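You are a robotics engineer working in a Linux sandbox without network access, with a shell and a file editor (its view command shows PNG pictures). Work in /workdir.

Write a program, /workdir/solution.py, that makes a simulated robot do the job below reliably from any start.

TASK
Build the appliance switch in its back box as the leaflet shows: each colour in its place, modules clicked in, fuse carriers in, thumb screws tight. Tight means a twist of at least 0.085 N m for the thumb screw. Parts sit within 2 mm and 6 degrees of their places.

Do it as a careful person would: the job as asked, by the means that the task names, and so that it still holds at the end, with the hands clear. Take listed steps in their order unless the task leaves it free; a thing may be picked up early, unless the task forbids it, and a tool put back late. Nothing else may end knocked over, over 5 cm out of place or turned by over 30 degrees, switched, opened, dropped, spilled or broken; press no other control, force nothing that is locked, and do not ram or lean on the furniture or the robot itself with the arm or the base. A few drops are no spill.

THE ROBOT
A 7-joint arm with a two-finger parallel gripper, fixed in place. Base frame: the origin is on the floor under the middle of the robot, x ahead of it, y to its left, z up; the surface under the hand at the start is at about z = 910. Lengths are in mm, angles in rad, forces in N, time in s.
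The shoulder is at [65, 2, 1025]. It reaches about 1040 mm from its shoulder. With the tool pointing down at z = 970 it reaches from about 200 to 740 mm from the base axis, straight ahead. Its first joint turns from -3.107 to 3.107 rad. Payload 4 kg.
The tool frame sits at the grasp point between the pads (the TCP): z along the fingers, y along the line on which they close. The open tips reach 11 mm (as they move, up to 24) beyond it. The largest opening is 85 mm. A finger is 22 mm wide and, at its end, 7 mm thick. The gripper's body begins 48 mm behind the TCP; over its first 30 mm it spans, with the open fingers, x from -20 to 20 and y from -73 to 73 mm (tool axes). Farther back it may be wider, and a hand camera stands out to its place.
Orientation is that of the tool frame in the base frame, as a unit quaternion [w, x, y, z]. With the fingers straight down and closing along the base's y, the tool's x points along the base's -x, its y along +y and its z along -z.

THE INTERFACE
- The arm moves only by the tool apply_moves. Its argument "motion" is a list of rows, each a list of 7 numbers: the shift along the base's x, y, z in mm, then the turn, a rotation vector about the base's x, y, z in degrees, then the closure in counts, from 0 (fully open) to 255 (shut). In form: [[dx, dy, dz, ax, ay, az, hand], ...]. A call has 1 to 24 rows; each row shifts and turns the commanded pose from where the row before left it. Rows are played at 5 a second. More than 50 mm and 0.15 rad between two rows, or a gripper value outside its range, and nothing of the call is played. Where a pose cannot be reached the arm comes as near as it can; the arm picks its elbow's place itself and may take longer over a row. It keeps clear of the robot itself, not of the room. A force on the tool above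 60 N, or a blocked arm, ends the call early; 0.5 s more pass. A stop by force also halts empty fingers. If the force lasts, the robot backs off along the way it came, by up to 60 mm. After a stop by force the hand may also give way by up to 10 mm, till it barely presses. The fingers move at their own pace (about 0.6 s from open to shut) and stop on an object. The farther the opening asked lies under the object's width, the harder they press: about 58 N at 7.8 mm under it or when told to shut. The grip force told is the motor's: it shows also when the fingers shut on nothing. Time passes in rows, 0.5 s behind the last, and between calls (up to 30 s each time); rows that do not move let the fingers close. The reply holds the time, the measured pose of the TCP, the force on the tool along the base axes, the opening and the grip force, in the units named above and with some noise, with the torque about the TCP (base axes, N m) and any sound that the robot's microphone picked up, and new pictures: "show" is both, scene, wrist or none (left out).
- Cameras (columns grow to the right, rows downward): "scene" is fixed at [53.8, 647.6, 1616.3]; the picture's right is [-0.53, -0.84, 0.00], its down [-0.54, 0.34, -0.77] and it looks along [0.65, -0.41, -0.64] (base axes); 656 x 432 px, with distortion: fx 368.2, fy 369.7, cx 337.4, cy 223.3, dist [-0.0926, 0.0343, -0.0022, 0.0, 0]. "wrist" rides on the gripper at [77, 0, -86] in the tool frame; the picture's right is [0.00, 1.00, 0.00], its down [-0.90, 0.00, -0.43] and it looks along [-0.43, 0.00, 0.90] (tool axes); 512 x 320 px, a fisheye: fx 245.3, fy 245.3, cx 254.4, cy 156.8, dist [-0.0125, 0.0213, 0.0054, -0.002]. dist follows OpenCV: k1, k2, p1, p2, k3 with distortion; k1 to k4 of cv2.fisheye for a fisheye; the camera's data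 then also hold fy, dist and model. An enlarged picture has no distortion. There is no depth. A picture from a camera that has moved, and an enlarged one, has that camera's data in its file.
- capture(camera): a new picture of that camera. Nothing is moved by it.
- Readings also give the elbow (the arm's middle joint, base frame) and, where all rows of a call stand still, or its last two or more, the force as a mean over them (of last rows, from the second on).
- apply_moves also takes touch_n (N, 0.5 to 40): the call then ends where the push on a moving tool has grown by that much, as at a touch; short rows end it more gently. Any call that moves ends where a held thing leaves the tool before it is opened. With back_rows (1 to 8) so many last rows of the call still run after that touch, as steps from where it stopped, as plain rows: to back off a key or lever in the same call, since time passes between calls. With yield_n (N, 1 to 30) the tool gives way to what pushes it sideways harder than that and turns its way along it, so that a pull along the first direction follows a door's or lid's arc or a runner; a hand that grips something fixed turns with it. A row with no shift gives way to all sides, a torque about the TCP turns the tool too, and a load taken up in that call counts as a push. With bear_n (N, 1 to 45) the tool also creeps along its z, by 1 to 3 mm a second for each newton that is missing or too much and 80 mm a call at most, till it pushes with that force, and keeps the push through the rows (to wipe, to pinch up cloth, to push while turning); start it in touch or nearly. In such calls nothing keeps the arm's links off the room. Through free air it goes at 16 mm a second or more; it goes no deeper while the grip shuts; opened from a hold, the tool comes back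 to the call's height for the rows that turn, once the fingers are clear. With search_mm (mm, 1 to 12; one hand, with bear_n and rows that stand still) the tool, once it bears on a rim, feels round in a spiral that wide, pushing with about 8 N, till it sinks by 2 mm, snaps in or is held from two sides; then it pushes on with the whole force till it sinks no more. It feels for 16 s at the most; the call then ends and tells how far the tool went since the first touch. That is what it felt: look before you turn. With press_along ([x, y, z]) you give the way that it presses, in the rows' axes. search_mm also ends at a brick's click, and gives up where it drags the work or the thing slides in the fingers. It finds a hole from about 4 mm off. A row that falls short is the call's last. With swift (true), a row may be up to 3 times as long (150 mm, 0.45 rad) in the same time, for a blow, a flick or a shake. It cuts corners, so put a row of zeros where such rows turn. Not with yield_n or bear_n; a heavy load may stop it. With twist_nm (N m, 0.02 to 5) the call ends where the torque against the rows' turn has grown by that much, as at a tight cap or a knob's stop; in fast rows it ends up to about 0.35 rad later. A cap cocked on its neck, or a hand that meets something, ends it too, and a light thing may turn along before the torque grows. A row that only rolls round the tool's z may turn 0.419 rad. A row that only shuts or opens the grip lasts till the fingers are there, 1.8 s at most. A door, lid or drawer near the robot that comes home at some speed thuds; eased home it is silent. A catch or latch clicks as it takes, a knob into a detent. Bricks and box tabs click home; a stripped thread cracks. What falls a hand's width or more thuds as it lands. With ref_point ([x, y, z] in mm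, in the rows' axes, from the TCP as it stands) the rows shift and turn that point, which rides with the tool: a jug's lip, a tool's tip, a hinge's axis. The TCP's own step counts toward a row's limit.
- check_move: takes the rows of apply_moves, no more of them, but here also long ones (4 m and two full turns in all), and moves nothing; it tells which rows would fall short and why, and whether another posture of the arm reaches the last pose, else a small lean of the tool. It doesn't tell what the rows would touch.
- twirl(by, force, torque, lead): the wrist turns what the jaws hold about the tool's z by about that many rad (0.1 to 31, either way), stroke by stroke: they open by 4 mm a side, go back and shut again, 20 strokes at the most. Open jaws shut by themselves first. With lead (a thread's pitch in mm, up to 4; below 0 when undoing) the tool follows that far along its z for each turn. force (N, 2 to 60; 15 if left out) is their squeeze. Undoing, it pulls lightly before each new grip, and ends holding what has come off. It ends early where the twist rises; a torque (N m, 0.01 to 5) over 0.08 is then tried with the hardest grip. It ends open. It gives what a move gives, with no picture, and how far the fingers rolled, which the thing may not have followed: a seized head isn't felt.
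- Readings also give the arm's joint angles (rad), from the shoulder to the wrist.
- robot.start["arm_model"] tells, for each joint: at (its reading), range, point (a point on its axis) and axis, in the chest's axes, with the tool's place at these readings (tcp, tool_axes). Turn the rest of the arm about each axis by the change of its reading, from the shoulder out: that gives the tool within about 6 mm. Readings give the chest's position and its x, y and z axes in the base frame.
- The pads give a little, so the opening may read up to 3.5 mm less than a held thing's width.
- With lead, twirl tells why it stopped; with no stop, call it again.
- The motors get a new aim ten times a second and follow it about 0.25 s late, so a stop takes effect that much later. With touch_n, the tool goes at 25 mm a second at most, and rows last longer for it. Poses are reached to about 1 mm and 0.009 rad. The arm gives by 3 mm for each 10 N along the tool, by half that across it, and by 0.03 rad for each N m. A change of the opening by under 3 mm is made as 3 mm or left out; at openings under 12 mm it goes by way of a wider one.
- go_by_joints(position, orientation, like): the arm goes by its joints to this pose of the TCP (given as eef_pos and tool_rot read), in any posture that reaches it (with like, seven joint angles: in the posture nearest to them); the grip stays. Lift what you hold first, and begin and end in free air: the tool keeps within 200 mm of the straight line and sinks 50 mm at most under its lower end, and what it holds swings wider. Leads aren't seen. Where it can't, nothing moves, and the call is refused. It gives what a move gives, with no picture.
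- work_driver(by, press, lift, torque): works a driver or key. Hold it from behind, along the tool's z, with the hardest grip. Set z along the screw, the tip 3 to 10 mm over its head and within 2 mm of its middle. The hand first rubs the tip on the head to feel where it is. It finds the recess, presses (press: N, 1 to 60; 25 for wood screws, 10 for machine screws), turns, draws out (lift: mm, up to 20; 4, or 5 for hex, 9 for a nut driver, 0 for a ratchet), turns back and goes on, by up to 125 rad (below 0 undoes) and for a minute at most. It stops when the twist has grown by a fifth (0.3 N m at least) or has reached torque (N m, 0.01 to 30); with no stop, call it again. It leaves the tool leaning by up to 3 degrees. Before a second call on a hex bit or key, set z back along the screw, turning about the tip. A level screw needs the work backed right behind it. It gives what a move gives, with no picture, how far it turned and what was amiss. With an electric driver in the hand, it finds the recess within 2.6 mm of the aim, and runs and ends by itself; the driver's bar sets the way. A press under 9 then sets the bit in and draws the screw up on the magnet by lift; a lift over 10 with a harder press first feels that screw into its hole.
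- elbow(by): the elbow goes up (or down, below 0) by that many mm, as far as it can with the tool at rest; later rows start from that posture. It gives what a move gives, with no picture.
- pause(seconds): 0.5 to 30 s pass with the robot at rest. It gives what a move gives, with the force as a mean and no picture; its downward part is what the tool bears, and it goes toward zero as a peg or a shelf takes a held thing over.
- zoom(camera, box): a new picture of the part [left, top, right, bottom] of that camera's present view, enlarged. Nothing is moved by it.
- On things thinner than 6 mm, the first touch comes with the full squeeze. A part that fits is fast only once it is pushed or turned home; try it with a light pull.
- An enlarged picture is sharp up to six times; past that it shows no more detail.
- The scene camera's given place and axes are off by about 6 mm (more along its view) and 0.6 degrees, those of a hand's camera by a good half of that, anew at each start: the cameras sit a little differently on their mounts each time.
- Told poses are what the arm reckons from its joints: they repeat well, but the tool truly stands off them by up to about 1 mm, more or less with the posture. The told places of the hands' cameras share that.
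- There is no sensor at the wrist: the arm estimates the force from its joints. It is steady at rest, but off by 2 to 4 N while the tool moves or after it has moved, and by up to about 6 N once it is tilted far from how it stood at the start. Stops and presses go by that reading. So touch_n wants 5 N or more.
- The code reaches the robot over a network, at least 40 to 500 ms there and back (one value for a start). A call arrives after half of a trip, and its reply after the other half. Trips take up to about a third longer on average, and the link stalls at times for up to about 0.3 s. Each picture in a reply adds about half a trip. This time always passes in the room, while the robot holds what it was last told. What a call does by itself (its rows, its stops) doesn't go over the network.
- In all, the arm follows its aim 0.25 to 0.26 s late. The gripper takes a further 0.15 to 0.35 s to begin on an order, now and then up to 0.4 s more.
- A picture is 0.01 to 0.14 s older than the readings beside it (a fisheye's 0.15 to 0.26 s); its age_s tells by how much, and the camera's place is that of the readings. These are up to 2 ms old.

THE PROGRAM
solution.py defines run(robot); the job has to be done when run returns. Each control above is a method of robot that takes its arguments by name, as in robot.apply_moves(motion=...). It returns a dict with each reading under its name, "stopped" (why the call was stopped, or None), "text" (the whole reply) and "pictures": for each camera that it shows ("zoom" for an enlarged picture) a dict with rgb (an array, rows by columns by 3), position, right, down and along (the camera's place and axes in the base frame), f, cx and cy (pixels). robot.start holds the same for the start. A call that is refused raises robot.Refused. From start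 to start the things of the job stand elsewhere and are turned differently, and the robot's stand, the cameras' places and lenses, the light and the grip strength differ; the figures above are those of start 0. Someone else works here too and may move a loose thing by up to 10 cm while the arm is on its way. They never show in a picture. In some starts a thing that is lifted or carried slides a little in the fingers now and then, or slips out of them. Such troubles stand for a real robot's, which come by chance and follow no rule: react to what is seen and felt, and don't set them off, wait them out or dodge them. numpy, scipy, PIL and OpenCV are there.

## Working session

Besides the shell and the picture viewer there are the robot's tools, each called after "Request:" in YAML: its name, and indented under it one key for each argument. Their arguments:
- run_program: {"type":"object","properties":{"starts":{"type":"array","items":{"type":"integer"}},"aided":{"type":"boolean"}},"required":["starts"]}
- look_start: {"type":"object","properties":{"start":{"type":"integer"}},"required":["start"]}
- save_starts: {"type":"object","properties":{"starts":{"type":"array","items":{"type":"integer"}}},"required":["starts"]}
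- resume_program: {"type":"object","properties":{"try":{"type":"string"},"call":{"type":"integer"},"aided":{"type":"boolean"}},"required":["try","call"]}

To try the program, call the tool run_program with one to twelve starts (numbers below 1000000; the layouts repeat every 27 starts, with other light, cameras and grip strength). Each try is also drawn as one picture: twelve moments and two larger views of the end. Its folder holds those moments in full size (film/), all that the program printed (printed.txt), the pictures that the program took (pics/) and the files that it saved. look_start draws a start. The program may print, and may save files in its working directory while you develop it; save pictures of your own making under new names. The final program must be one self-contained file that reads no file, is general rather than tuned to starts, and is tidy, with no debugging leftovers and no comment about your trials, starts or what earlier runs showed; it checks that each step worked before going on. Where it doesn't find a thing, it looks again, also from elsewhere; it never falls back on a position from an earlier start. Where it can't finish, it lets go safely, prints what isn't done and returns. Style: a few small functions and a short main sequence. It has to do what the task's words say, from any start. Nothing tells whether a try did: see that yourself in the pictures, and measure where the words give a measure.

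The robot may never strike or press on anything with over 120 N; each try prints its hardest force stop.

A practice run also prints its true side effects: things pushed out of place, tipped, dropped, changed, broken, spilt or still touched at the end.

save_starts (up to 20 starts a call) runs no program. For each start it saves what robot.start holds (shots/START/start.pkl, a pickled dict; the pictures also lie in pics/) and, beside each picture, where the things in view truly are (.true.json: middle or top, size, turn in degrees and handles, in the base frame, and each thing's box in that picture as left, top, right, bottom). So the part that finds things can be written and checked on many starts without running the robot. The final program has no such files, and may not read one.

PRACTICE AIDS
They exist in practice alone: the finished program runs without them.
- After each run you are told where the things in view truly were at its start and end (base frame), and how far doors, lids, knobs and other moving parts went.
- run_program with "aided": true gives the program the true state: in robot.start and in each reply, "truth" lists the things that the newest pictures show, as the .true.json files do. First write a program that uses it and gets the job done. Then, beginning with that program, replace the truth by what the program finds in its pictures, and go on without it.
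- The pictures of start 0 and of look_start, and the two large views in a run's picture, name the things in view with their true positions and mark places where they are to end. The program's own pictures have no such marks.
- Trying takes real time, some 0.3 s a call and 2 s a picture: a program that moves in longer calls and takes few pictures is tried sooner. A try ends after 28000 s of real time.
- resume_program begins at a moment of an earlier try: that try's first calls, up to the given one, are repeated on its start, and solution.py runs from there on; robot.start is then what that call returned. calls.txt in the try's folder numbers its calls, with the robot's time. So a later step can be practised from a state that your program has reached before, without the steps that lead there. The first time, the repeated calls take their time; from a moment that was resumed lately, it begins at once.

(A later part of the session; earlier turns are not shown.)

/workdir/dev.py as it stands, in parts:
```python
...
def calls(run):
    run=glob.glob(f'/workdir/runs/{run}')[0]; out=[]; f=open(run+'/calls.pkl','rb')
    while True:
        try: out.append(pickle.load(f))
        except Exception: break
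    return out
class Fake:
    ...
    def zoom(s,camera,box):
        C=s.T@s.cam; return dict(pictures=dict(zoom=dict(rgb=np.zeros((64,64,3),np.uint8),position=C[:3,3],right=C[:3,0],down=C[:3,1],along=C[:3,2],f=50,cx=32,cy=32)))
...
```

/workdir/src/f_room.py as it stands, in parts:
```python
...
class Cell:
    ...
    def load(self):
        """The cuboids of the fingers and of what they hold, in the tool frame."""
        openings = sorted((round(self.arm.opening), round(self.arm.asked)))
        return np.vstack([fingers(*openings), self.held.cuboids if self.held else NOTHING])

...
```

Request:
run_program:
  starts: [26,135,136,137,138,139,140,143,144,145,146,156]

```text
start 26: the program ran to its end; ended at 1556 s after 569 calls; force stops 0; side effects: none; picture: runs/028_start26/film.png
truly, at the start (base frame, mm): grid frame middle [552.0, -188.0, 914.0], turned 173.0 degrees; grid frame middle [801.0, -327.0, 914.0], turned 9.0 degrees; fuse carrier middle [718.0, -159.0, 922.0], turned -98.0 degrees; fuse carrier middle [536.0, 254.0, 922.0], turned -34.0 degrees; fuse carrier middle [694.0, 268.0, 922.0], turned -129.0 degrees; fuse carrier middle [716.0, 103.0, 922.0], turned 131.0 degrees; face plate middle [543.0, -335.0, 936.0], turned -90.0 degrees; red switch module middle [757.0, 227.0, 923.0], turned 14.0 degrees; fuse module middle [607.0, 95.0, 923.0], turned -118.0 degrees; blue switch module middle [708.0, 9.0, 923.0], turned 86.0 degrees; fuse module middle [747.0, -75.0, 923.0], turned -148.0 degrees; green switch module middle [525.0, 70.0, 923.0], turned -84.0 degrees; fuse module middle [483.0, 215.0, 923.0], turned -42.0 degrees; yellow switch module middle [459.0, 43.0, 923.0], turned -13.0 degrees; fuse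 module middle [618.0, 197.0, 923.0], turned 121.0 degrees; thumb screw middle [665.0, -243.0, 917.0], turned -54.0 degrees
truly, at the end (base frame, mm): fuse carrier middle [610.0, -37.0, 974.0], turned -90.0 degrees; fuse carrier middle [548.0, -37.0, 974.0], turned -90.0 degrees; fuse carrier middle [548.0, -92.0, 974.0], turned -90.0 degrees; fuse carrier middle [610.0, -92.0, 974.0], turned 89.0 degrees; face plate middle [578.0, -51.0, 964.0], turned -90.0 degrees; red switch module middle [610.0, -8.0, 958.0], turned -90.0 degrees; fuse module middle [610.0, -36.0, 956.0], turned -90.0 degrees; blue switch module middle [610.0, -64.0, 958.0], turned -90.0 degrees; fuse module middle [610.0, -92.0, 956.0], turned -90.0 degrees; green switch module middle [548.0, -8.0, 958.0], turned -90.0 degrees; fuse module middle [548.0, -92.0, 956.0], turned -90.0 degrees; yellow switch module middle [548.0, -64.0, 958.0], turned -90.0 degrees; fuse module middle [548.0, -36.0, 956.0], turned -90.0 degrees; thumb screw middle [578.0, 10.0, 970.0], turned 87.0 degrees; thumb screw middle [578.0, -111.0, 970.0], turned -146.0 degrees; leaflet middle [915.0, 15.0, 1043.0], turned -95.0 degrees

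start 135: the program ran to its end; ended at 1380 s after 523 calls; force stops 0; side effects: none; picture: runs/028_start135/film.png
truly, at the start (base frame, mm): grid frame middle [455.0, -44.0, 914.0], turned 7.0 degrees; grid frame middle [606.0, 0.0, 914.0], turned -119.0 degrees; fuse carrier middle [507.0, 324.0, 922.0], turned -101.0 degrees; fuse carrier middle [562.0, 427.0, 922.0], turned -71.0 degrees; fuse carrier middle [498.0, 414.0, 922.0], turned 50.0 degrees; fuse carrier middle [604.0, 470.0, 922.0], turned 12.0 degrees; face plate middle [443.0, -185.0, 936.0], turned -90.0 degrees; red switch module middle [395.0, 443.0, 923.0], turned -43.0 degrees; fuse module middle [360.0, 71.0, 923.0], turned -37.0 degrees; blue switch module middle [596.0, 355.0, 923.0], turned 116.0 degrees; fuse module middle [564.0, 233.0, 923.0], turned -36.0 degrees; green switch module middle [464.0, 480.0, 923.0], turned 85.0 degrees; fuse module middle [588.0, 121.0, 923.0], turned -173.0 degrees; yellow switch module middle [407.0, 345.0, 923.0], turned -31.0 degrees; fuse module middle [442.0, 240.0, 923.0], turned 148.0 degrees; thumb screw middle [490.0, -75.0, 917.0], turned -83.0 degrees
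truly, at the end (base frame, mm): fuse carrier middle [510.0, 113.0, 974.0], turned -90.0 degrees; fuse carrier middle [448.0, 114.0, 974.0], turned -90.0 degrees; fuse carrier middle [510.0, 58.0, 974.0], turned 90.0 degrees; fuse carrier middle [448.0, 58.0, 974.0], turned 90.0 degrees; face plate middle [478.0, 99.0, 964.0], turned -90.0 degrees; red switch module middle [510.0, 142.0, 958.0], turned -90.0 degrees; fuse module middle [510.0, 58.0, 956.0], turned -90.0 degrees; blue switch module middle [510.0, 86.0, 958.0], turned -90.0 degrees; fuse module middle [448.0, 58.0, 956.0], turned -90.0 degrees; green switch module middle [448.0, 142.0, 958.0], turned -90.0 degrees; fuse module middle [510.0, 114.0, 956.0], turned -90.0 degrees; yellow switch module middle [448.0, 86.0, 958.0], turned -90.0 degrees; fuse module middle [448.0, 114.0, 956.0], turned -90.0 degrees; thumb screw middle [478.0, 160.0, 970.0], turned 80.0 degrees; thumb screw middle [478.0, 39.0, 970.0], turned -47.0 degrees; leaflet middle [788.0, 59.0, 1043.0], turned -90.0 degrees

start 136: the program ran to its end; ended at 1598 s after 606 calls; force stops 0; side effects: none; picture: runs/028_start136/film.png
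truly, at the start (base frame, mm): grid frame middle [547.0, -57.0, 914.0], turned 24.0 degrees; grid frame middle [701.0, -36.0, 914.0], turned 176.0 degrees; fuse carrier middle [716.0, 416.0, 922.0], turned 138.0 degrees; fuse carrier middle [690.0, 30.0, 922.0], turned -150.0 degrees; fuse carrier middle [479.0, 241.0, 922.0], turned -145.0 degrees; fuse carrier middle [757.0, 244.0, 922.0], turned -50.0 degrees; face plate middle [543.0, -185.0, 936.0], turned -90.0 degrees; red switch module middle [686.0, 208.0, 923.0], turned 85.0 degrees; fuse module middle [591.0, 215.0, 923.0], turned -97.0 degrees; blue switch module middle [589.0, 382.0, 923.0], turned -78.0 degrees; fuse module middle [695.0, 136.0, 923.0], turned 149.0 degrees; green switch module middle [622.0, 286.0, 923.0], turned 176.0 degrees; fuse module middle [728.0, 358.0, 923.0], turned 52.0 degrees; yellow switch module middle [497.0, 491.0, 923.0], turned 91.0 degrees; fuse module middle [627.0, 458.0, 923.0], turned 93.0 degrees; thumb screw middle [699.0, -257.0, 917.0], turned -141.0 degrees
truly, at the end (base frame, mm): fuse carrier middle [548.0, 57.0, 974.0], turned 90.0 degrees; fuse carrier middle [611.0, 113.0, 974.0], turned -90.0 degrees; fuse carrier middle [610.0, 58.0, 974.0], turned -90.0 degrees; fuse carrier middle [548.0, 114.0, 974.0], turned -90.0 degrees; face plate middle [579.0, 99.0, 964.0], turned -90.0 degrees; red switch module middle [610.0, 142.0, 958.0], turned -90.0 degrees; fuse module middle [610.0, 58.0, 956.0], turned -90.0 degrees; blue switch module middle [610.0, 86.0, 958.0], turned -90.0 degrees; fuse module middle [610.0, 114.0, 956.0], turned -90.0 degrees; green switch module middle [548.0, 142.0, 958.0], turned -90.0 degrees; fuse module middle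 [548.0, 114.0, 956.0], turned -90.0 degrees; yellow switch module middle [548.0, 86.0, 958.0], turned -90.0 degrees; fuse module middle [548.0, 58.0, 956.0], turned -90.0 degrees; thumb screw middle [578.0, 39.0, 970.0], turned -117.0 degrees; thumb screw middle [578.0, 160.0, 970.0], turned 95.0 degrees; leaflet middle [908.0, 191.0, 1043.0], turned -87.0 degrees

start 137: the program ran to its end; ended at 1786 s after 619 calls; force stops 0; side effects: none; picture: runs/028_start137/film.png
truly, at the start (base frame, mm): grid frame middle [500.0, 11.0, 914.0], turned 4.0 degrees; grid frame middle [673.0, -40.0, 914.0], turned 16.0 degrees; fuse carrier middle [412.0, 157.0, 922.0], turned 146.0 degrees; fuse carrier middle [407.0, 357.0, 922.0], turned -146.0 degrees; fuse carrier middle [448.0, 462.0, 922.0], turned 90.0 degrees; fuse carrier middle [640.0, 128.0, 922.0], turned -110.0 degrees; face plate middle [493.0, -135.0, 936.0], turned -90.0 degrees; red switch module middle [603.0, 509.0, 923.0], turned -80.0 degrees; fuse module middle [669.0, 336.0, 923.0], turned 106.0 degrees; blue switch module middle [425.0, 258.0, 923.0], turned 44.0 degrees; fuse module middle [645.0, 242.0, 923.0], turned -121.0 degrees; green switch module middle [511.0, 491.0, 923.0], turned 60.0 degrees; fuse module middle [518.0, 415.0, 923.0], turned -75.0 degrees; yellow switch module middle [521.0, 323.0, 923.0], turned -152.0 degrees; fuse module middle [596.0, 325.0, 923.0], turned 15.0 degrees; thumb screw middle [397.0, -105.0, 917.0], turned 95.0 degrees
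truly, at the end (base frame, mm): fuse carrier middle [498.0, 108.0, 974.0], turned 90.0 degrees; fuse carrier middle [560.0, 108.0, 974.0], turned -90.0 degrees; fuse carrier middle [498.0, 163.0, 974.0], turned 90.0 degrees; fuse carrier middle [560.0, 164.0, 974.0], turned -90.0 degrees; face plate middle [529.0, 149.0, 964.0], turned -90.0 degrees; red switch module middle [559.0, 192.0, 958.0], turned -90.0 degrees; fuse module middle [498.0, 164.0, 956.0], turned -90.0 degrees; blue switch module middle [560.0, 136.0, 958.0], turned -90.0 degrees; fuse module middle [560.0, 164.0, 956.0], turned -90.0 degrees; green switch module middle [497.0, 192.0, 958.0], turned -90.0 degrees; fuse module middle [498.0, 108.0, 956.0], turned -90.0 degrees; yellow switch module middle [498.0, 136.0, 958.0], turned -90.0 degrees; fuse module middle [560.0, 108.0, 956.0], turned -90.0 degrees; thumb screw middle [528.0, 89.0, 970.0], turned -113.0 degrees; thumb screw middle [528.0, 210.0, 970.0], turned 97.0 degrees; leaflet middle [838.0, 272.0, 1043.0], turned -90.0 degrees

start 138: the program ran to its end; ended at 1502 s after 579 calls; force stops 0; side effects: none; picture: runs/028_start138/film.png
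truly, at the start (base frame, mm): grid frame middle [381.0, -683.0, 914.0], turned -80.0 degrees; grid frame middle [240.0, -394.0, 914.0], turned -22.0 degrees; fuse carrier middle [403.0, -420.0, 922.0], turned -23.0 degrees; fuse carrier middle [603.0, -272.0, 922.0], turned -7.0 degrees; fuse carrier middle [470.0, -131.0, 922.0], turned -22.0 degrees; fuse carrier middle [521.0, -115.0, 922.0], turned -137.0 degrees; face plate middle [147.0, -479.0, 936.0], turned -135.0 degrees; red switch module middle [539.0, -317.0, 923.0], turned -160.0 degrees; fuse module middle [605.0, -99.0, 923.0], turned -127.0 degrees; blue switch module middle [477.0, -446.0, 923.0], turned 69.0 degrees; fuse module middle [654.0, -152.0, 923.0], turned 136.0 degrees; green switch module middle [498.0, -32.0, 923.0], turned -34.0 degrees; fuse module middle [759.0, -170.0, 923.0], turned -103.0 degrees; yellow switch module middle [407.0, -162.0, 923.0], turned 178.0 degrees; fuse module middle [583.0, 10.0, 923.0], turned 63.0 degrees; thumb screw middle [333.0, -450.0, 917.0], turned 103.0 degrees
truly, at the end (base frame, mm): fuse carrier middle [405.0, -316.0, 974.0], turned 45.0 degrees; fuse carrier middle [366.0, -355.0, 974.0], turned 45.0 degrees; fuse carrier middle [322.0, -311.0, 974.0], turned 45.0 degrees; fuse carrier middle [362.0, -271.0, 974.0], turned -135.0 degrees; face plate middle [374.0, -302.0, 964.0], turned -135.0 degrees; red switch module middle [425.0, -295.0, 959.0], turned -135.0 degrees; fuse module middle [406.0, -315.0, 956.0], turned -135.0 degrees; blue switch module middle [386.0, -335.0, 958.0], turned -135.0 degrees; fuse module middle [366.0, -355.0, 956.0], turned -135.0 degrees; green switch module middle [382.0, -251.0, 959.0], turned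 -135.0 degrees; fuse module middle [322.0, -311.0, 956.0], turned -135.0 degrees; yellow switch module middle [342.0, -291.0, 958.0], turned -135.0 degrees; fuse module middle [362.0, -271.0, 956.0], turned -135.0 degrees; thumb screw middle [416.0, -260.0, 970.0], turned 19.0 degrees; thumb screw middle [331.0, -345.0, 970.0], turned -172.0 degrees; leaflet middle [640.0, -528.0, 1043.0], turned -134.0 degrees

start 139: the program ran to its end; ended at 1469 s after 567 calls; force stops 0; side effects: none; picture: runs/028_start139/film.png
truly, at the start (base frame, mm): grid frame middle [464.0, 19.0, 914.0], turned 8.0 degrees; grid frame middle [623.0, 15.0, 914.0], turned 12.0 degrees; fuse carrier middle [557.0, 444.0, 922.0], turned -43.0 degrees; fuse carrier middle [679.0, 317.0, 922.0], turned 159.0 degrees; fuse carrier middle [615.0, 423.0, 922.0], turned -136.0 degrees; fuse carrier middle [769.0, 480.0, 922.0], turned -10.0 degrees; face plate middle [493.0, -135.0, 936.0], turned -90.0 degrees; red switch module middle [420.0, 387.0, 923.0], turned 156.0 degrees; fuse module middle [643.0, 160.0, 923.0], turned -132.0 degrees; blue switch module middle [567.0, 501.0, 923.0], turned 63.0 degrees; fuse module middle [657.0, 235.0, 923.0], turned 75.0 degrees; green switch module middle [606.0, 303.0, 923.0], turned -128.0 degrees; fuse module middle [414.0, 316.0, 923.0], turned 58.0 degrees; yellow switch module middle [513.0, 315.0, 923.0], turned 21.0 degrees; fuse module middle [673.0, 389.0, 923.0], turned 62.0 degrees; thumb screw middle [651.0, -126.0, 917.0], turned -34.0 degrees
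truly, at the end (base frame, mm): fuse carrier middle [499.0, 164.0, 974.0], turned -90.0 degrees; fuse carrier middle [560.0, 163.0, 974.0], turned 90.0 degrees; fuse carrier middle [559.0, 108.0, 974.0], turned -90.0 degrees; fuse carrier middle [498.0, 108.0, 974.0], turned 90.0 degrees; face plate middle [529.0, 149.0, 964.0], turned -90.0 degrees; red switch module middle [560.0, 192.0, 958.0], turned -90.0 degrees; fuse module middle [560.0, 164.0, 956.0], turned -90.0 degrees; blue switch module middle [560.0, 136.0, 958.0], turned -90.0 degrees; fuse module middle [560.0, 108.0, 956.0], turned -90.0 degrees; green switch module middle [497.0, 192.0, 958.0], turned -89.0 degrees; fuse module middle [498.0, 164.0, 956.0], turned -90.0 degrees; yellow switch module middle [497.0, 136.0, 958.0], turned -90.0 degrees; fuse module middle [498.0, 108.0, 956.0], turned -90.0 degrees; thumb screw middle [528.0, 210.0, 970.0], turned 109.0 degrees; thumb screw middle [528.0, 89.0, 970.0], turned -28.0 degrees; leaflet middle [865.0, 132.0, 1043.0], turned -90.0 degrees

start 140: the program ran to its end; ended at 1621 s after 673 calls; force stops 0; side effects: none; picture: runs/028_start140/film.png
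truly, at the start (base frame, mm): grid frame middle [629.0, -133.0, 914.0], turned -10.0 degrees; grid frame middle [802.0, -222.0, 914.0], turned 173.0 degrees; fuse carrier middle [749.0, 139.0, 922.0], turned -45.0 degrees; fuse carrier middle [470.0, 300.0, 922.0], turned 106.0 degrees; fuse carrier middle [483.0, 342.0, 922.0], turned 51.0 degrees; fuse carrier middle [550.0, 133.0, 922.0], turned -25.0 degrees; face plate middle [543.0, -285.0, 936.0], turned -90.0 degrees; red switch module middle [456.0, -123.0, 923.0], turned 8.0 degrees; fuse module middle [716.0, -26.0, 923.0], turned 43.0 degrees; blue switch module middle [657.0, 130.0, 923.0], turned 12.0 degrees; fuse module middle [565.0, 349.0, 923.0], turned -122.0 degrees; green switch module middle [727.0, 290.0, 923.0], turned 88.0 degrees; fuse module middle [818.0, 319.0, 923.0], turned 138.0 degrees; yellow switch module middle [635.0, 328.0, 923.0], turned -27.0 degrees; fuse module middle [638.0, 210.0, 923.0], turned 112.0 degrees; thumb screw middle [731.0, -90.0, 917.0], turned 21.0 degrees
truly, at the end (base frame, mm): fuse carrier middle [610.0, -42.0, 974.0], turned -91.0 degrees; fuse carrier middle [549.0, 13.0, 974.0], turned 90.0 degrees; fuse carrier middle [549.0, -42.0, 974.0], turned 90.0 degrees; fuse carrier middle [610.0, 14.0, 974.0], turned -91.0 degrees; face plate middle [579.0, 0.0, 964.0], turned -90.0 degrees; red switch module middle [610.0, 42.0, 958.0], turned -90.0 degrees; fuse module middle [610.0, 14.0, 956.0], turned -90.0 degrees; blue switch module middle [609.0, -14.0, 958.0], turned -90.0 degrees; fuse module middle [548.0, 14.0, 956.0], turned -90.0 degrees; green switch module middle [548.0, 42.0, 958.0], turned -90.0 degrees; fuse module middle [548.0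, -42.0, 956.0], turned -90.0 degrees; yellow switch module middle [548.0, -14.0, 958.0], turned -90.0 degrees; fuse module middle [609.0, -42.0, 956.0], turned -90.0 degrees; thumb screw middle [578.0, 60.0, 970.0], turned 147.0 degrees; thumb screw middle [578.0, -61.0, 970.0], turned -120.0 degrees; leaflet middle [896.0, 51.0, 1043.0], turned -91.0 degrees

start 143: the program ran to its end; ended at 1575 s after 605 calls; force stops 0; side effects: none; picture: runs/028_start143/film.png
truly, at the start (base frame, mm): grid frame middle [541.0, -165.0, 914.0], turned -22.0 degrees; grid frame middle [713.0, -136.0, 914.0], turned -8.0 degrees; fuse carrier middle [753.0, -55.0, 922.0], turned 9.0 degrees; fuse carrier middle [506.0, 308.0, 922.0], turned -2.0 degrees; fuse carrier middle [682.0, 191.0, 922.0], turned -72.0 degrees; fuse carrier middle [605.0, 154.0, 922.0], turned 101.0 degrees; face plate middle [543.0, -285.0, 936.0], turned -90.0 degrees; red switch module middle [740.0, 30.0, 923.0], turned 106.0 degrees; fuse module middle [770.0, 283.0, 923.0], turned 163.0 degrees; blue switch module middle [562.0, 216.0, 923.0], turned 48.0 degrees; fuse module middle [622.0, 316.0, 923.0], turned 154.0 degrees; green switch module middle [637.0, 245.0, 923.0], turned 164.0 degrees; fuse module middle [479.0, 380.0, 923.0], turned -122.0 degrees; yellow switch module middle [478.0, 206.0, 923.0], turned 40.0 degrees; fuse module middle [557.0, 362.0, 923.0], turned 101.0 degrees; thumb screw middle [660.0, -132.0, 922.0], turned 74.0 degrees
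truly, at the end (base frame, mm): fuse carrier middle [610.0, -42.0, 974.0], turned 90.0 degrees; fuse carrier middle [547.0, -42.0, 974.0], turned 90.0 degrees; fuse carrier middle [548.0, 14.0, 974.0], turned -90.0 degrees; fuse carrier middle [610.0, 13.0, 974.0], turned 90.0 degrees; face plate middle [578.0, 0.0, 964.0], turned -90.0 degrees; red switch module middle [610.0, 42.0, 958.0], turned -90.0 degrees; fuse module middle [610.0, -42.0, 956.0], turned -90.0 degrees; blue switch module middle [610.0, -14.0, 958.0], turned -90.0 degrees; fuse module middle [610.0, 14.0, 956.0], turned -90.0 degrees; green switch module middle [547.0, 42.0, 958.0], turned -90.0 degrees; fuse module middle [548.0, -42.0, 956.0], turned -90.0 degrees; yellow switch module middle [548.0, -14.0, 958.0], turned -90.0 degrees; fuse module middle [548.0, 14.0, 956.0], turned -90.0 degrees; thumb screw middle [578.0, 60.0, 970.0], turned 94.0 degrees; thumb screw middle [578.0, -61.0, 970.0], turned -118.0 degrees; leaflet middle [914.0, -39.0, 1043.0], turned -85.0 degrees

start 144: the program ran to its end; ended at 1470 s after 562 calls; force stops 0; side effects: none; picture: runs/028_start144/film.png
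truly, at the start (base frame, mm): grid frame middle [668.0, -149.0, 914.0], turned 6.0 degrees; grid frame middle [781.0, -288.0, 914.0], turned 76.0 degrees; fuse carrier middle [605.0, 281.0, 922.0], turned 72.0 degrees; fuse carrier middle [494.0, 113.0, 922.0], turned -72.0 degrees; fuse carrier middle [615.0, 107.0, 922.0], turned -94.0 degrees; fuse carrier middle [560.0, 298.0, 922.0], turned -110.0 degrees; face plate middle [543.0, -285.0, 936.0], turned -90.0 degrees; red switch module middle [651.0, 336.0, 923.0], turned 34.0 degrees; fuse module middle [672.0, 162.0, 923.0], turned -68.0 degrees; blue switch module middle [758.0, 320.0, 923.0], turned -119.0 degrees; fuse module middle [560.0, 170.0, 923.0], turned -3.0 degrees; green switch module middle [748.0, 227.0, 923.0], turned -137.0 degrees; fuse module middle [484.0, 189.0, 923.0], turned -81.0 degrees; yellow switch module middle [753.0, 72.0, 923.0], turned 15.0 degrees; fuse module middle [491.0, 289.0, 923.0], turned -114.0 degrees; thumb screw middle [706.0, -59.0, 917.0], turned -54.0 degrees
truly, at the end (base frame, mm): fuse carrier middle [548.0, 14.0, 974.0], turned 90.0 degrees; fuse carrier middle [610.0, -43.0, 974.0], turned 90.0 degrees; fuse carrier middle [610.0, 13.0, 974.0], turned -90.0 degrees; fuse carrier middle [548.0, -42.0, 974.0], turned -90.0 degrees; face plate middle [578.0, 0.0, 964.0], turned -90.0 degrees; red switch module middle [610.0, 42.0, 958.0], turned -90.0 degrees; fuse module middle [610.0, 14.0, 956.0], turned -90.0 degrees; blue switch module middle [610.0, -14.0, 958.0], turned -90.0 degrees; fuse module middle [610.0, -42.0, 956.0], turned -90.0 degrees; green switch module middle [547.0, 42.0, 958.0], turned -90.0 degrees; fuse module middle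 [548.0, 14.0, 956.0], turned -90.0 degrees; yellow switch module middle [548.0, -14.0, 958.0], turned -90.0 degrees; fuse module middle [548.0, -42.0, 956.0], turned -90.0 degrees; thumb screw middle [578.0, 60.0, 970.0], turned 80.0 degrees; thumb screw middle [578.0, -61.0, 970.0], turned -118.0 degrees; leaflet middle [906.0, 55.0, 1043.0], turned -89.0 degrees

start 145: the program ran to its end; ended at 1666 s after 621 calls; force stops 0; side effects: none; picture: runs/028_start145/film.png
truly, at the start (base frame, mm): grid frame middle [764.0, 341.0, 914.0], turned 140.0 degrees; grid frame middle [550.0, 283.0, 914.0], turned 36.0 degrees; fuse carrier middle [161.0, 650.0, 922.0], turned -126.0 degrees; fuse carrier middle [286.0, 580.0, 922.0], turned -91.0 degrees; fuse carrier middle [119.0, 481.0, 922.0], turned -125.0 degrees; fuse carrier middle [254.0, 469.0, 922.0], turned 67.0 degrees; face plate middle [550.0, 76.0, 936.0], turned -45.0 degrees; red switch module middle [260.0, 366.0, 923.0], turned -61.0 degrees; fuse module middle [256.0, 262.0, 923.0], turned -127.0 degrees; blue switch module middle [319.0, 189.0, 923.0], turned 170.0 degrees; fuse module middle [69.0, 535.0, 923.0], turned 10.0 degrees; green switch module middle [224.0, 518.0, 923.0], turned 147.0 degrees; fuse module middle [203.0, 614.0, 923.0], turned -170.0 degrees; yellow switch module middle [253.0, 676.0, 923.0], turned -49.0 degrees; fuse module middle [432.0, 474.0, 923.0], turned 127.0 degrees; thumb screw middle [561.0, 236.0, 917.0], turned -82.0 degrees
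truly, at the end (base frame, mm): fuse carrier middle [382.0, 251.0, 974.0], turned -45.0 degrees; fuse carrier middle [425.0, 296.0, 974.0], turned -45.0 degrees; fuse carrier middle [342.0, 292.0, 974.0], turned -45.0 degrees; fuse carrier middle [385.0, 335.0, 974.0], turned 136.0 degrees; face plate middle [374.0, 303.0, 964.0], turned -45.0 degrees; red switch module middle [366.0, 355.0, 958.0], turned -45.0 degrees; fuse module middle [386.0, 335.0, 956.0], turned -45.0 degrees; blue switch module middle [405.0, 315.0, 958.0], turned -45.0 degrees; fuse module middle [382.0, 252.0, 956.0], turned -45.0 degrees; green switch module middle [322.0, 311.0, 958.0], turned -44.0 degrees; fuse module middle [342.0, 292.0, 956.0], turned -45.0 degrees; yellow switch module middle [362.0, 272.0, 958.0], turned -45.0 degrees; fuse module middle [425.0, 295.0, 956.0], turned -45.0 degrees; thumb screw middle [416.0, 260.0, 970.0], turned 92.0 degrees; thumb screw middle [331.0, 345.0, 970.0], turned 126.0 degrees; leaflet middle [531.0, 593.0, 1043.0], turned -49.0 degrees

start 146: the program ran to its end; ended at 2112 s after 799 calls; force stops 0; side effects: none; picture: runs/028_start146/film.png
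truly, at the start (base frame, mm): grid frame middle [540.0, -139.0, 914.0], turned -4.0 degrees; grid frame middle [734.0, -161.0, 914.0], turned 3.0 degrees; fuse carrier middle [751.0, -30.0, 922.0], turned -52.0 degrees; fuse carrier middle [696.0, 176.0, 922.0], turned 108.0 degrees; fuse carrier middle [734.0, 114.0, 922.0], turned -172.0 degrees; fuse carrier middle [614.0, 122.0, 922.0], turned -125.0 degrees; face plate middle [543.0, -285.0, 936.0], turned -90.0 degrees; red switch module middle [721.0, 278.0, 923.0], turned 117.0 degrees; fuse module middle [532.0, 359.0, 923.0], turned 176.0 degrees; blue switch module middle [508.0, 180.0, 923.0], turned -150.0 degrees; fuse module middle [631.0, 182.0, 923.0], turned -13.0 degrees; green switch module middle [627.0, 292.0, 923.0], turned -6.0 degrees; fuse module middle [462.0, 61.0, 923.0], turned -162.0 degrees; yellow switch module middle [740.0, 355.0, 923.0], turned -97.0 degrees; fuse module middle [537.0, 276.0, 923.0], turned 30.0 degrees; thumb screw middle [727.0, -175.0, 919.0], turned 61.0 degrees
truly, at the end (base frame, mm): fuse carrier middle [610.0, -42.0, 974.0], turned 90.0 degrees; fuse carrier middle [549.0, -42.0, 974.0], turned 90.0 degrees; fuse carrier middle [548.0, 14.0, 974.0], turned -90.0 degrees; fuse carrier middle [610.0, 14.0, 974.0], turned -90.0 degrees; face plate middle [578.0, 0.0, 964.0], turned -90.0 degrees; red switch module middle [610.0, 42.0, 958.0], turned -90.0 degrees; fuse module middle [548.0, -42.0, 956.0], turned -90.0 degrees; blue switch module middle [610.0, -14.0, 958.0], turned -90.0 degrees; fuse module middle [610.0, -42.0, 956.0], turned -90.0 degrees; green switch module middle [548.0, 42.0, 958.0], turned -90.0 degrees; fuse module middle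 [610.0, 14.0, 956.0], turned -90.0 degrees; yellow switch module middle [548.0, -14.0, 958.0], turned -90.0 degrees; fuse module middle [548.0, 14.0, 956.0], turned -90.0 degrees; thumb screw middle [578.0, -60.0, 970.0], turned -99.0 degrees; thumb screw middle [578.0, 61.0, 970.0], turned 102.0 degrees; leaflet middle [920.0, 64.0, 1043.0], turned -90.0 degrees

start 156: the program ran to its end; ended at 1732 s after 686 calls; force stops 0; side effects: none; picture: runs/028_start156/film.png
truly, at the start (base frame, mm): grid frame middle [502.0, -120.0, 914.0], turned -49.0 degrees; grid frame middle [719.0, -121.0, 914.0], turned 105.0 degrees; fuse carrier middle [694.0, 217.0, 922.0], turned 153.0 degrees; fuse carrier middle [625.0, -115.0, 922.0], turned -75.0 degrees; fuse carrier middle [759.0, 31.0, 922.0], turned -12.0 degrees; fuse carrier middle [472.0, 276.0, 922.0], turned -156.0 degrees; face plate middle [543.0, -235.0, 936.0], turned -90.0 degrees; red switch module middle [654.0, 352.0, 923.0], turned 22.0 degrees; fuse module middle [455.0, 63.0, 923.0], turned -76.0 degrees; blue switch module middle [555.0, 401.0, 923.0], turned 105.0 degrees; fuse module middle [602.0, 183.0, 923.0], turned 7.0 degrees; green switch module middle [456.0, 139.0, 923.0], turned -63.0 degrees; fuse module middle [536.0, 270.0, 923.0], turned -141.0 degrees; yellow switch module middle [759.0, 153.0, 923.0], turned -89.0 degrees; fuse module middle [713.0, 93.0, 923.0], turned 14.0 degrees; thumb screw middle [456.0, -7.0, 917.0], turned -9.0 degrees
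truly, at the end (base frame, mm): fuse carrier middle [547.0, 63.0, 974.0], turned 90.0 degrees; fuse carrier middle [610.0, 8.0, 974.0], turned -90.0 degrees; fuse carrier middle [610.0, 63.0, 974.0], turned -90.0 degrees; fuse carrier middle [547.0, 8.0, 974.0], turned -90.0 degrees; face plate middle [579.0, 49.0, 964.0], turned -90.0 degrees; red switch module middle [610.0, 92.0, 958.0], turned -90.0 degrees; fuse module middle [610.0, 8.0, 956.0], turned -90.0 degrees; blue switch module middle [610.0, 36.0, 958.0], turned -90.0 degrees; fuse module middle [548.0, 64.0, 956.0], turned -90.0 degrees; green switch module middle [547.0, 92.0, 958.0], turned -90.0 degrees; fuse module middle [548.0, 8.0, 956.0], turned -90.0 degrees; yellow switch module middle [547.0, 36.0, 958.0], turned -90.0 degrees; fuse module middle [610.0, 64.0, 956.0], turned -90.0 degrees; thumb screw middle [578.0, 110.0, 970.0], turned 95.0 degrees; thumb screw middle [578.0, -10.0, 970.0], turned -145.0 degrees; leaflet middle [918.0, 46.0, 1043.0], turned -93.0 degrees
```

```bash
cd /workdir; md5sum solution.py; ls runs/028_start146; for d in runs/028_start*; do echo "$d printed:[$(cat $d/printed.txt | head -3)] $(cut -d' ' -f4- $d/calls.txt | sort | uniq -c | tr -s ' ' | tr '\n' ';' | cut -c1-300)"; done; grep -n twirl runs/028_start146/calls.txt; ls runs/028_start146/pics | tail -4; cat runs/028_start146/pics/$(ls runs/028_start146/pics | grep json | tail -1) | head -c 600
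```

```text
93306a239a287ffb4ad87fd658697f5f  solution.py
calls.txt
film
film.png
pics
printed.txt
solution.py
runs/028_start135 printed:[]  426 apply_moves; 1 go_by_joints; 10 twirl; 86 zoom;
runs/028_start136 printed:[]  492 apply_moves; 10 twirl; 104 zoom;
runs/028_start137 printed:[]  486 apply_moves; 2 go_by_joints; 10 twirl; 121 zoom;
runs/028_start138 printed:[]  469 apply_moves; 1 go_by_joints; 10 twirl; 99 zoom;
runs/028_start139 printed:[]  456 apply_moves; 10 twirl; 101 zoom;
runs/028_start140 printed:[]  534 apply_moves; 2 go_by_joints; 10 twirl; 127 zoom;
runs/028_start143 printed:[]  495 apply_moves; 10 twirl; 100 zoom;
runs/028_start144 printed:[]  454 apply_moves; 1 go_by_joints; 10 twirl; 97 zoom;
runs/028_start145 printed:[]  481 apply_moves; 3 go_by_joints; 10 twirl; 127 zoom;
runs/028_start146 printed:[]  612 apply_moves; 2 go_by_joints; 10 twirl; 175 zoom;
runs/028_start156 printed:[]  528 apply_moves; 10 twirl; 148 zoom;
runs/028_start26 printed:[]  457 apply_moves; 1 go_by_joints; 10 twirl; 101 zoom;
606:606 1447.8 s twirl
607:607 1505.0 s twirl
609:609 1564.1 s twirl
610:610 1585.3 s twirl
611:611 1596.8 s twirl
666:666 1745.4 s twirl
667:667 1803.0 s twirl
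668:668 1859.9 s twirl
670:670 1881.4 s twirl
671:671 1892.9 s twirl
856_zoom.json
856_zoom.png
864_zoom.json
864_zoom.png
{"position": [627.4, -5.3, 1227.5], "right": [0.002, -1.0, -0.0054], "down": [-0.9831, -0.0029, 0.1827], "along": [-0.1827, 0.0049, -0.9831], "f": 451.9, "cx": 254.3, "cy": 255.3, "age_s": 0.174}
```

View /workdir/runs/028_start146/film.png

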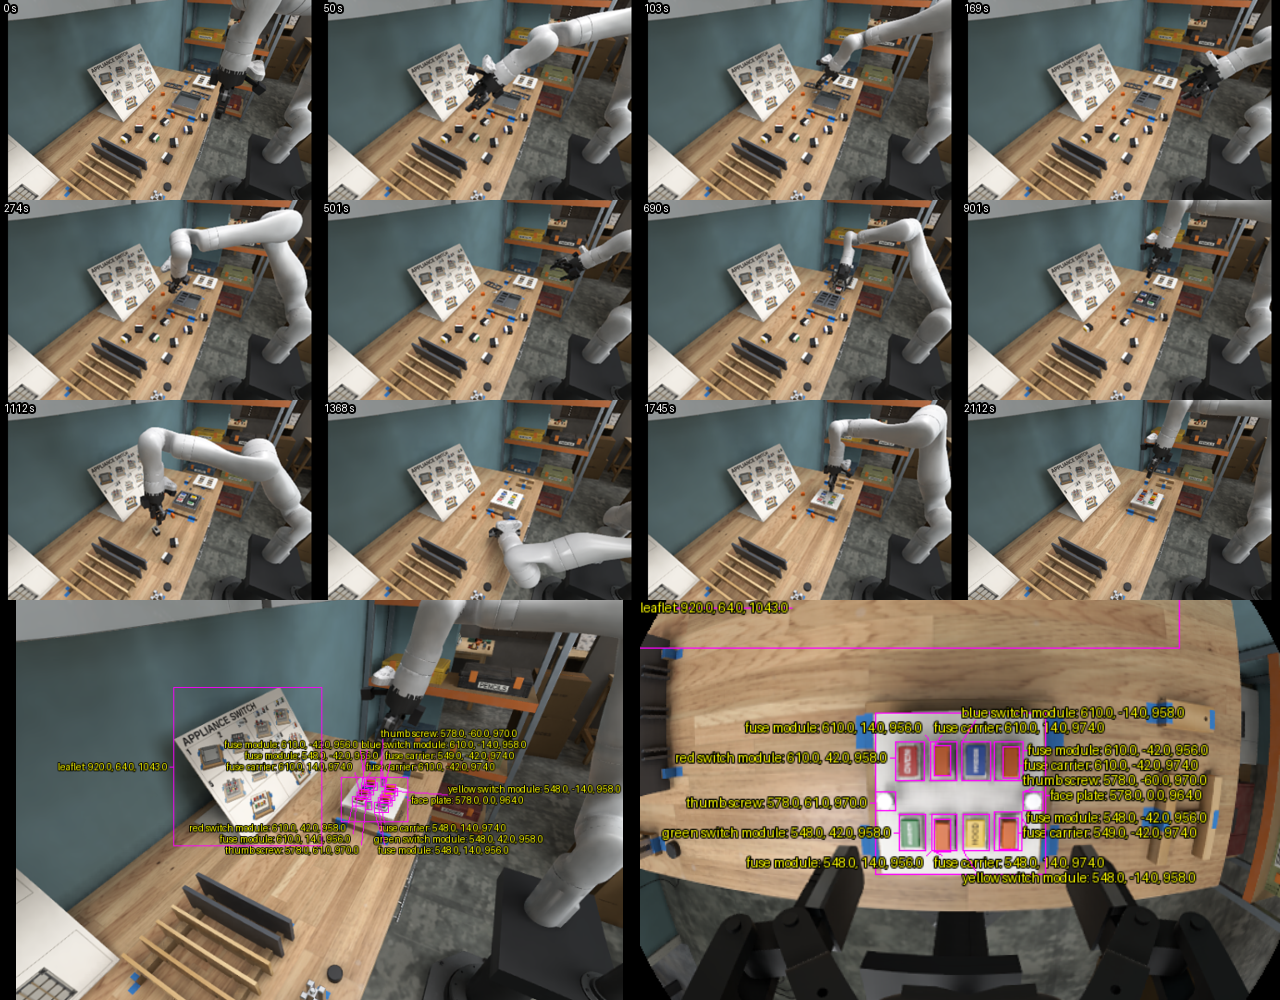

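```bash
cd /workdir; cat > /tmp/rec.py <<'E'
import glob,json,os,sys,numpy as np
for R in sorted(glob.glob('/workdir/runs/'+sys.argv[1]+'_*')):
    zs=[l.split() for l in open(R+'/calls.txt') if 'zoom' in l]
    fs=sorted(glob.glob(R+'/pics/*zoom.json'),key=lambda f:int(os.path.basename(f).split('_')[0])); J=[json.load(open(f)) for f in fs]
    last=J[-1]; s=''
    for j in J:
        over=np.linalg.norm(np.subtract(j['position'],last['position']))<6
        s+='O' if over else 'S' if abs(j['f']-np.median([q['f'] for q in J[9:17]]))<25 and j['position'][2]>1080 else '.'
    print(R[-3:],s)
E
python3 /tmp/rec.py 028
```

```text
135 .......SSSSSSSSSSSSSSO....O..O...O...O...O...O....O...O...O...O..O...O..O..O..O..O...O
136 .......SSSSSSSSSSSS..SS......O..O..O....O....O....OO.OOS...OO....O...O...OO...O..O...O...O..O..O...O...O
137 .......SSSSSSSSSSSS...SS.......O......S.OS.O....O....O...O....O....O...O...O....O..O...O.OOSSSSSS...........O..O..O..O..O
138 ........SSSSSSSSSSSS...SS.....O..OSS.O....O...O...O...O....O....O...O....O..O...O...O...OO..O..O..O
139 .......SSSSSSSSSSSSSS.O..O..O...O...O....O...O....O...O...O...O..O..OOSSSSSSS....O...O...O...O..O...O
140 .......SSSSSSSSSSSS.SSO..OS..O...O....O...O...O.OOS....O...O....O.OOSS...O.OOSSSSSSSSSSS...O.OOSSS......O...O..O...O....OO....O
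143 .......SSSSSSSSSSSS..SS....OS...OS..O....O....O....O...O....O....O...O....O..O...O...O..OO...O..O..O
144 .......SSSSSSSSSSSS...S.S....O..OS.O....O....O....O....O...O...O...O...O..O...O...O...OO..O..O..O
145 .......SSS.S.S..SSS........S..O..OS..OO..O..O..O..SSSSSSSSSSS......O....O...O....O....O...O....O....O..O...O...O..OO..OO..O...O
146 .......SSSSSSSSSSSSS.SO..OS.OOSSSSSSS.S.OOSSS.SSO..OOSSSSSSSSSSSS.SSSSSSSSSSSSSSSSSS.S.SS.O....O....O.OOSS...O.OOSSSSS....O....O...O....O....O..O...O...O..OO..OOS.....O...O..O
156 .......SSSSSSSSSSSS.SS....OS..OS.O....O...O...O....O....O...O....O..OOS..............OOSS...........O..O..O..........OOS............O...OO..O..OO..O
t26 .......SSSSSSSSSSSS..S.S..O..O..O...S.O....O...O...O...O.....O....O...O...O..O....O..O...O..OO..O...O
```

```bash
cd /workdir; cat > /tmp/sh.py <<'E'
import glob,os,sys,numpy as np,cv2
ims=[]
for a in sys.argv[3:]:
    R,ks=a.split(':'); R='/workdir/runs/'+R.replace('_','_start')
    fs=sorted(glob.glob(R+'/pics/*zoom.png'),key=lambda f:int(os.path.basename(f).split('_')[0])); zs=[l.split() for l in open(R+'/calls.txt') if 'zoom' in l]
    for k in map(int,ks.split(',')):
        n=int(sys.argv[2]); im=cv2.resize(cv2.imread(fs[k]),(n,n),interpolation=cv2.INTER_AREA); cv2.putText(im,f'{R[-3:]} #{k} {float(zs[k][1]):.0f}s',(3,14),0,.45,(0,255,255),1); ims.append(im)
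c=int(sys.argv[1]); ims+=[ims[0]*0]*(-len(ims)%c)
cv2.imwrite('/workdir/v/a.png',np.vstack([np.hstack(ims[i:i+c]) for i in range(0,len(ims),c)]))
E
python3 /tmp/sh.py 6 260 028_146:25,26,27,28,29,37,38,39,40,41,45,46,47,48,49,50,51,52,84,85,86,87,88,89
```

```text
(no output)
```

View /workdir/v/a.png

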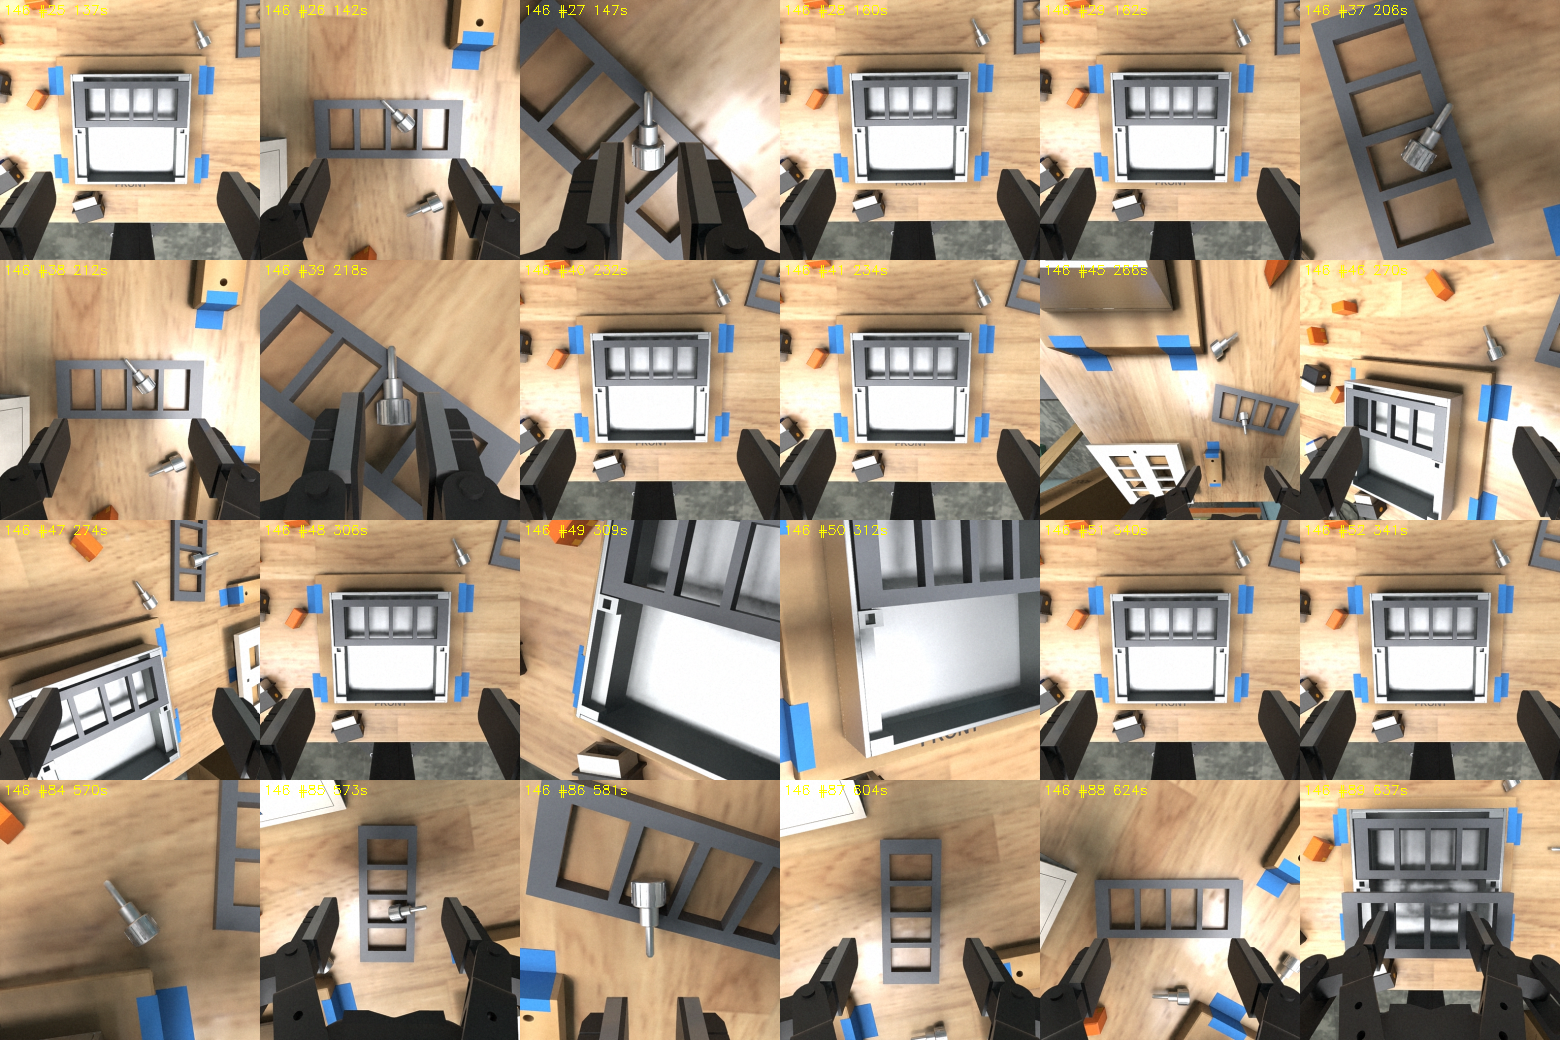

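```bash
cd /workdir; for d in runs/*_start11 runs/*_start38 runs/*_start65 runs/*_start119; do [ -f $d/log.txt ] && { echo == $d; grep -v "\]    \." $d/log.txt | awk -F'[][ ]' '$2>=50 && $2<=130' | grep "thumb screw\|TROUBLE\|nudge\|take grid" | head -14 | cut -c1-170; }; done 2>/dev/null | tail -50; sed -n 58,135p runs/028_start146/calls.txt | awk '{printf "%s:%s:%s ", $1,$2,substr($4,1,1)}'
```

```text
[80 158s] put down thumb screw -1.07 [144.76  48.6    7.07  80.75  47.15  47.16]
[85 167s]   seen thumb screw [ 86.1 120.2   7.3] up [-0.  1. -0.] m 0.49 s 0.68  | thumb  err [77.5 68.   0.3]
[85 167s]   gone thumb screw [171.1 133.5   7.1] up [0. 1. 0.] m 0.16 s 0.36  | thumb  err [ 90.  -17.2   0.1]
[89 177s] take grid frame 52.6 left 0.64 [-0.38 -0.38  0.35 -0.04  0.1  -0.06]
[97 190s]   seen thumb screw [ 86.4 120.    7.2] up [-0.  1. -0.] m 0.48 s 0.69  | thumb  err [77.4 67.7  0.3]
== runs/021_start38
[55 113s] take grid frame 61 left 0.69 [-0.04 -0.48  0.49 -0.08  0.23  0.18]
[58 116s] TROUBLE the grid frame could not be gripped 
[65 133s] take grid frame 33 left 0.49 [-0.02 -0.04  0.49  0.01  0.09 -0.13]
[75 150s] take grid frame 61 left 0.48 [ 0.38  0.29 -0.    0.03  0.24  0.16]
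[79 160s] TROUBLE the move was stopped: the held thing left the tool 
[90 182s] take grid frame 33 left 1.27 [-0.77  0.31  0.97  0.   -0.06  0.13]
[100 200s] take grid frame 61 left 0.27 [-0.21 -0.03  0.17 -0.04 -0.08 -0.22]
[114 224s]   seen thumb screw [175.6 150.6  11.2] up [ 0.   1.  -0.3] m 0.36 s 0.61  | thumb  err [ 0.9 -1.   2.6]
[114 224s]   seen thumb screw [ 87.3 118.9   7.1] up [0. 1. 0.] m 0.46 s 0.70  | thumb  err [-30.6  87.3  -1.5]
[114 224s] plan thumb screw [(0, 34, 3.2), (1, 34, 3.2)] 82
[116 229s]   seen thumb screw [175.9 150.9  11.2] up [-0.   1.  -0.3] m 0.37 s 0.63  | thumb  err [ 1.1 -1.3  2.6]
[118 233s] take thumb screw 3.5 left 0.52 [ 0.18 -0.41  0.27 -0.01 -0.19  0.04]
[120 236s] TROUBLE the move was stopped: stopped in row 3: the held thing left the tool; the commanded pose is now the measured one 
[123 241s] rummage thumb screw 0.07 [-53.02  16.9   29.97]
== runs/022_start65
[51 113s] take grid frame 61 left 0.63 [-0.13 -0.44  0.43  0.05  0.13  0.04]
[55 123s] TROUBLE the move was stopped: the held thing left the tool 
[64 158s]   seen thumb screw [ 87.2 117.8   7. ] up [-0.  1.  0.] m 0.59 s 0.68  | thumb  err [-31.4  87.1  -1.2]
[66 163s] take grid frame 61 left 0.24 [-0.02  0.17  0.17 -0.08  0.06  0.02]
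[80 185s]   seen thumb screw [175.2 150.5  11.2] up [ 0.   1.  -0.2] m 0.37 s 0.54  | thumb  err [ 1.2 -0.9  3. ]
[80 185s]   seen thumb screw [ 87.1 118.7   7.1] up [-0.  1.  0.] m 0.47 s 0.67  | thumb  err [-30.5  87.2  -1.1]
[80 185s] plan thumb screw [(0, 34, 3.2), (1, 34, 3.2)] 41
[82 190s]   seen thumb screw [175.7 151.   11.2] up [-0.   1.  -0.2] m 0.33 s 0.57  | thumb  err [ 1.6 -1.4  3. ]
[84 195s] take thumb screw 3.5 left 0.73 [ 0.5   0.    0.54  0.13 -0.11  0.04]
[88 205s] put down thumb screw 0.41 [142.5   39.98   7.07  69.25  69.33  69.33]
[93 215s]   seen thumb screw [ 87.4 118.6   7.1] up [-0.  1.  0.] m 0.50 s 0.68  | thumb  err [78.3 72.9  2.9]
[95 221s] take grid frame 61 left 1.38 [ 0.52  1.15 -0.56  0.1   0.09  0.22]
[99 231s] TROUBLE the move was stopped: the held thing left the tool 
[108 269s]   seen thumb screw [ 87.8 118.3   7.1] up [0. 1. 0.] m 0.58 s 0.54  | thumb  err [78.  72.5  2.9]
== runs/024_start119
[50 129s] take grid frame 61 left 0.58 [ 0.28  0.02  0.5   0.12 -0.1  -0.18]
[64 158s]   seen thumb screw [ 86.7 119.3   7.2] up [-0.  1. -0.] m 0.49 s 0.58  | thumb  err [-30.5  87.2  -2. ]
[64 158s]   seen thumb screw [174.9 151.1  11.3] up [ 0.   1.  -0.2] m 0.37 s 0.53  | thumb  err [ 0.9 -1.2  2.1]
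[64 158s] plan thumb screw [(0, 34, 3.2), (1, 34, 3.2)] 33
[66 165s]   seen thumb screw [175.3 151.2  11.3] up [-0.   1.  -0.2] m 0.39 s 0.59  | thumb  err [ 1.  -1.6  2.1]
[68 173s] take thumb screw 3.5 left 0.4 [-0.22 -0.29 -0.15  0.36 -0.18 -0.07]
[70 176s] TROUBLE the move was stopped: stopped in row 5: the held thing left the tool; the commanded pose is now the measured one 
[73 182s] rummage thumb screw 0.16 [50.14 60.06 20.28]
[75 184s] rummage thumb screw 0.18 [50.32 60.78 20.2 ]
[77 187s]   seen thumb screw [ 87.4 117.6   7.2] up [-0.  1. -0.] m 0.38 s 0.51  | thumb  err [-11.2  81.5  -6. ]
[87 220s]   seen thumb screw [ 86.1 118.3   7.1] up [-0.  1. -0.] m 0.59 s 0.51  | thumb  err [-10.4  82.8  -6.1]
[89 224s]   seen thumb screw [ 86.6 119.1   7.1] up [-0.  1. -0.] m 0.58 s 0.51  | thumb  err [-9.6 82.3 -6.1]
[89 224s]   new thumb screw [169.6 128.9  11.3] up [ 0.   1.  -0.3] m 0.52 s 0.50  | thumb  err [-0.3 -0.7 -1.8]
[91 228s]   seen thumb screw [169.8 128.4  11.3] up [ 0.   1.  -0.3] m 0.56 s 0.51  | thumb  err [-0.7 -0.9 -1.9]
58:126.6:a 59:128.2:a 60:131.2:a 61:132.8:a 62:134.0:a 63:135.3:a 64:137.0:a 65:137.1:z 66:141.9:a 67:142.0:z 68:146.7:a 69:146.8:z 70:150.1:a 71:152.3:a 72:153.7:a 73:155.3:a 74:156.7:a 75:159.9:a 76:160.0:z 77:161.4:a 78:161.5:z 79:163.6:a 80:163.7:z 81:169.4:a 82:169.5:z 83:176.6:a 84:176.7:z 85:183.1:a 86:183.2:z 87:188.6:a 88:188.7:z 89:195.1:a 90:195.1:z 91:201.2:a 92:201.3:z 93:205.5:a 94:205.6:z 95:211.5:a 96:211.6:z 97:217.5:a 98:217.6:z 99:219.9:a 100:222.1:a 101:223.3:a 102:225.1:a 103:226.7:a 104:229.4:g 105:232.2:a 106:232.3:z 107:233.8:a 108:233.8:z 109:236.4:a 110:236.5:z 111:242.9:a 112:243.0:z 113:246.6:a 114:246.7:z 115:255.5:a 116:257.5:a 117:261.7:a 118:263.8:a 119:264.6:a 120:266.1:a 121:266.2:z 122:270.3:a 123:270.4:z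 124:274.4:a 125:274.5:z 126:306.3:a 127:306.4:z 128:308.7:a 129:308.8:z 130:311.9:a 131:311.9:z 132:339.4:a 133:339.5:z 134:340.9:a 135:341.0:z 
```

```bash
cd /workdir; python3 /tmp/sh.py 8 195 028_156:68,69,70,71,72,80,84,85,86,87,88,89,96,97,98,99,107,108,109,113,116,117,118,119,120,128,130,131 028_137:87,88,89,90,97,102,104,105,106,107,108,109
```

```text
(no output)
```

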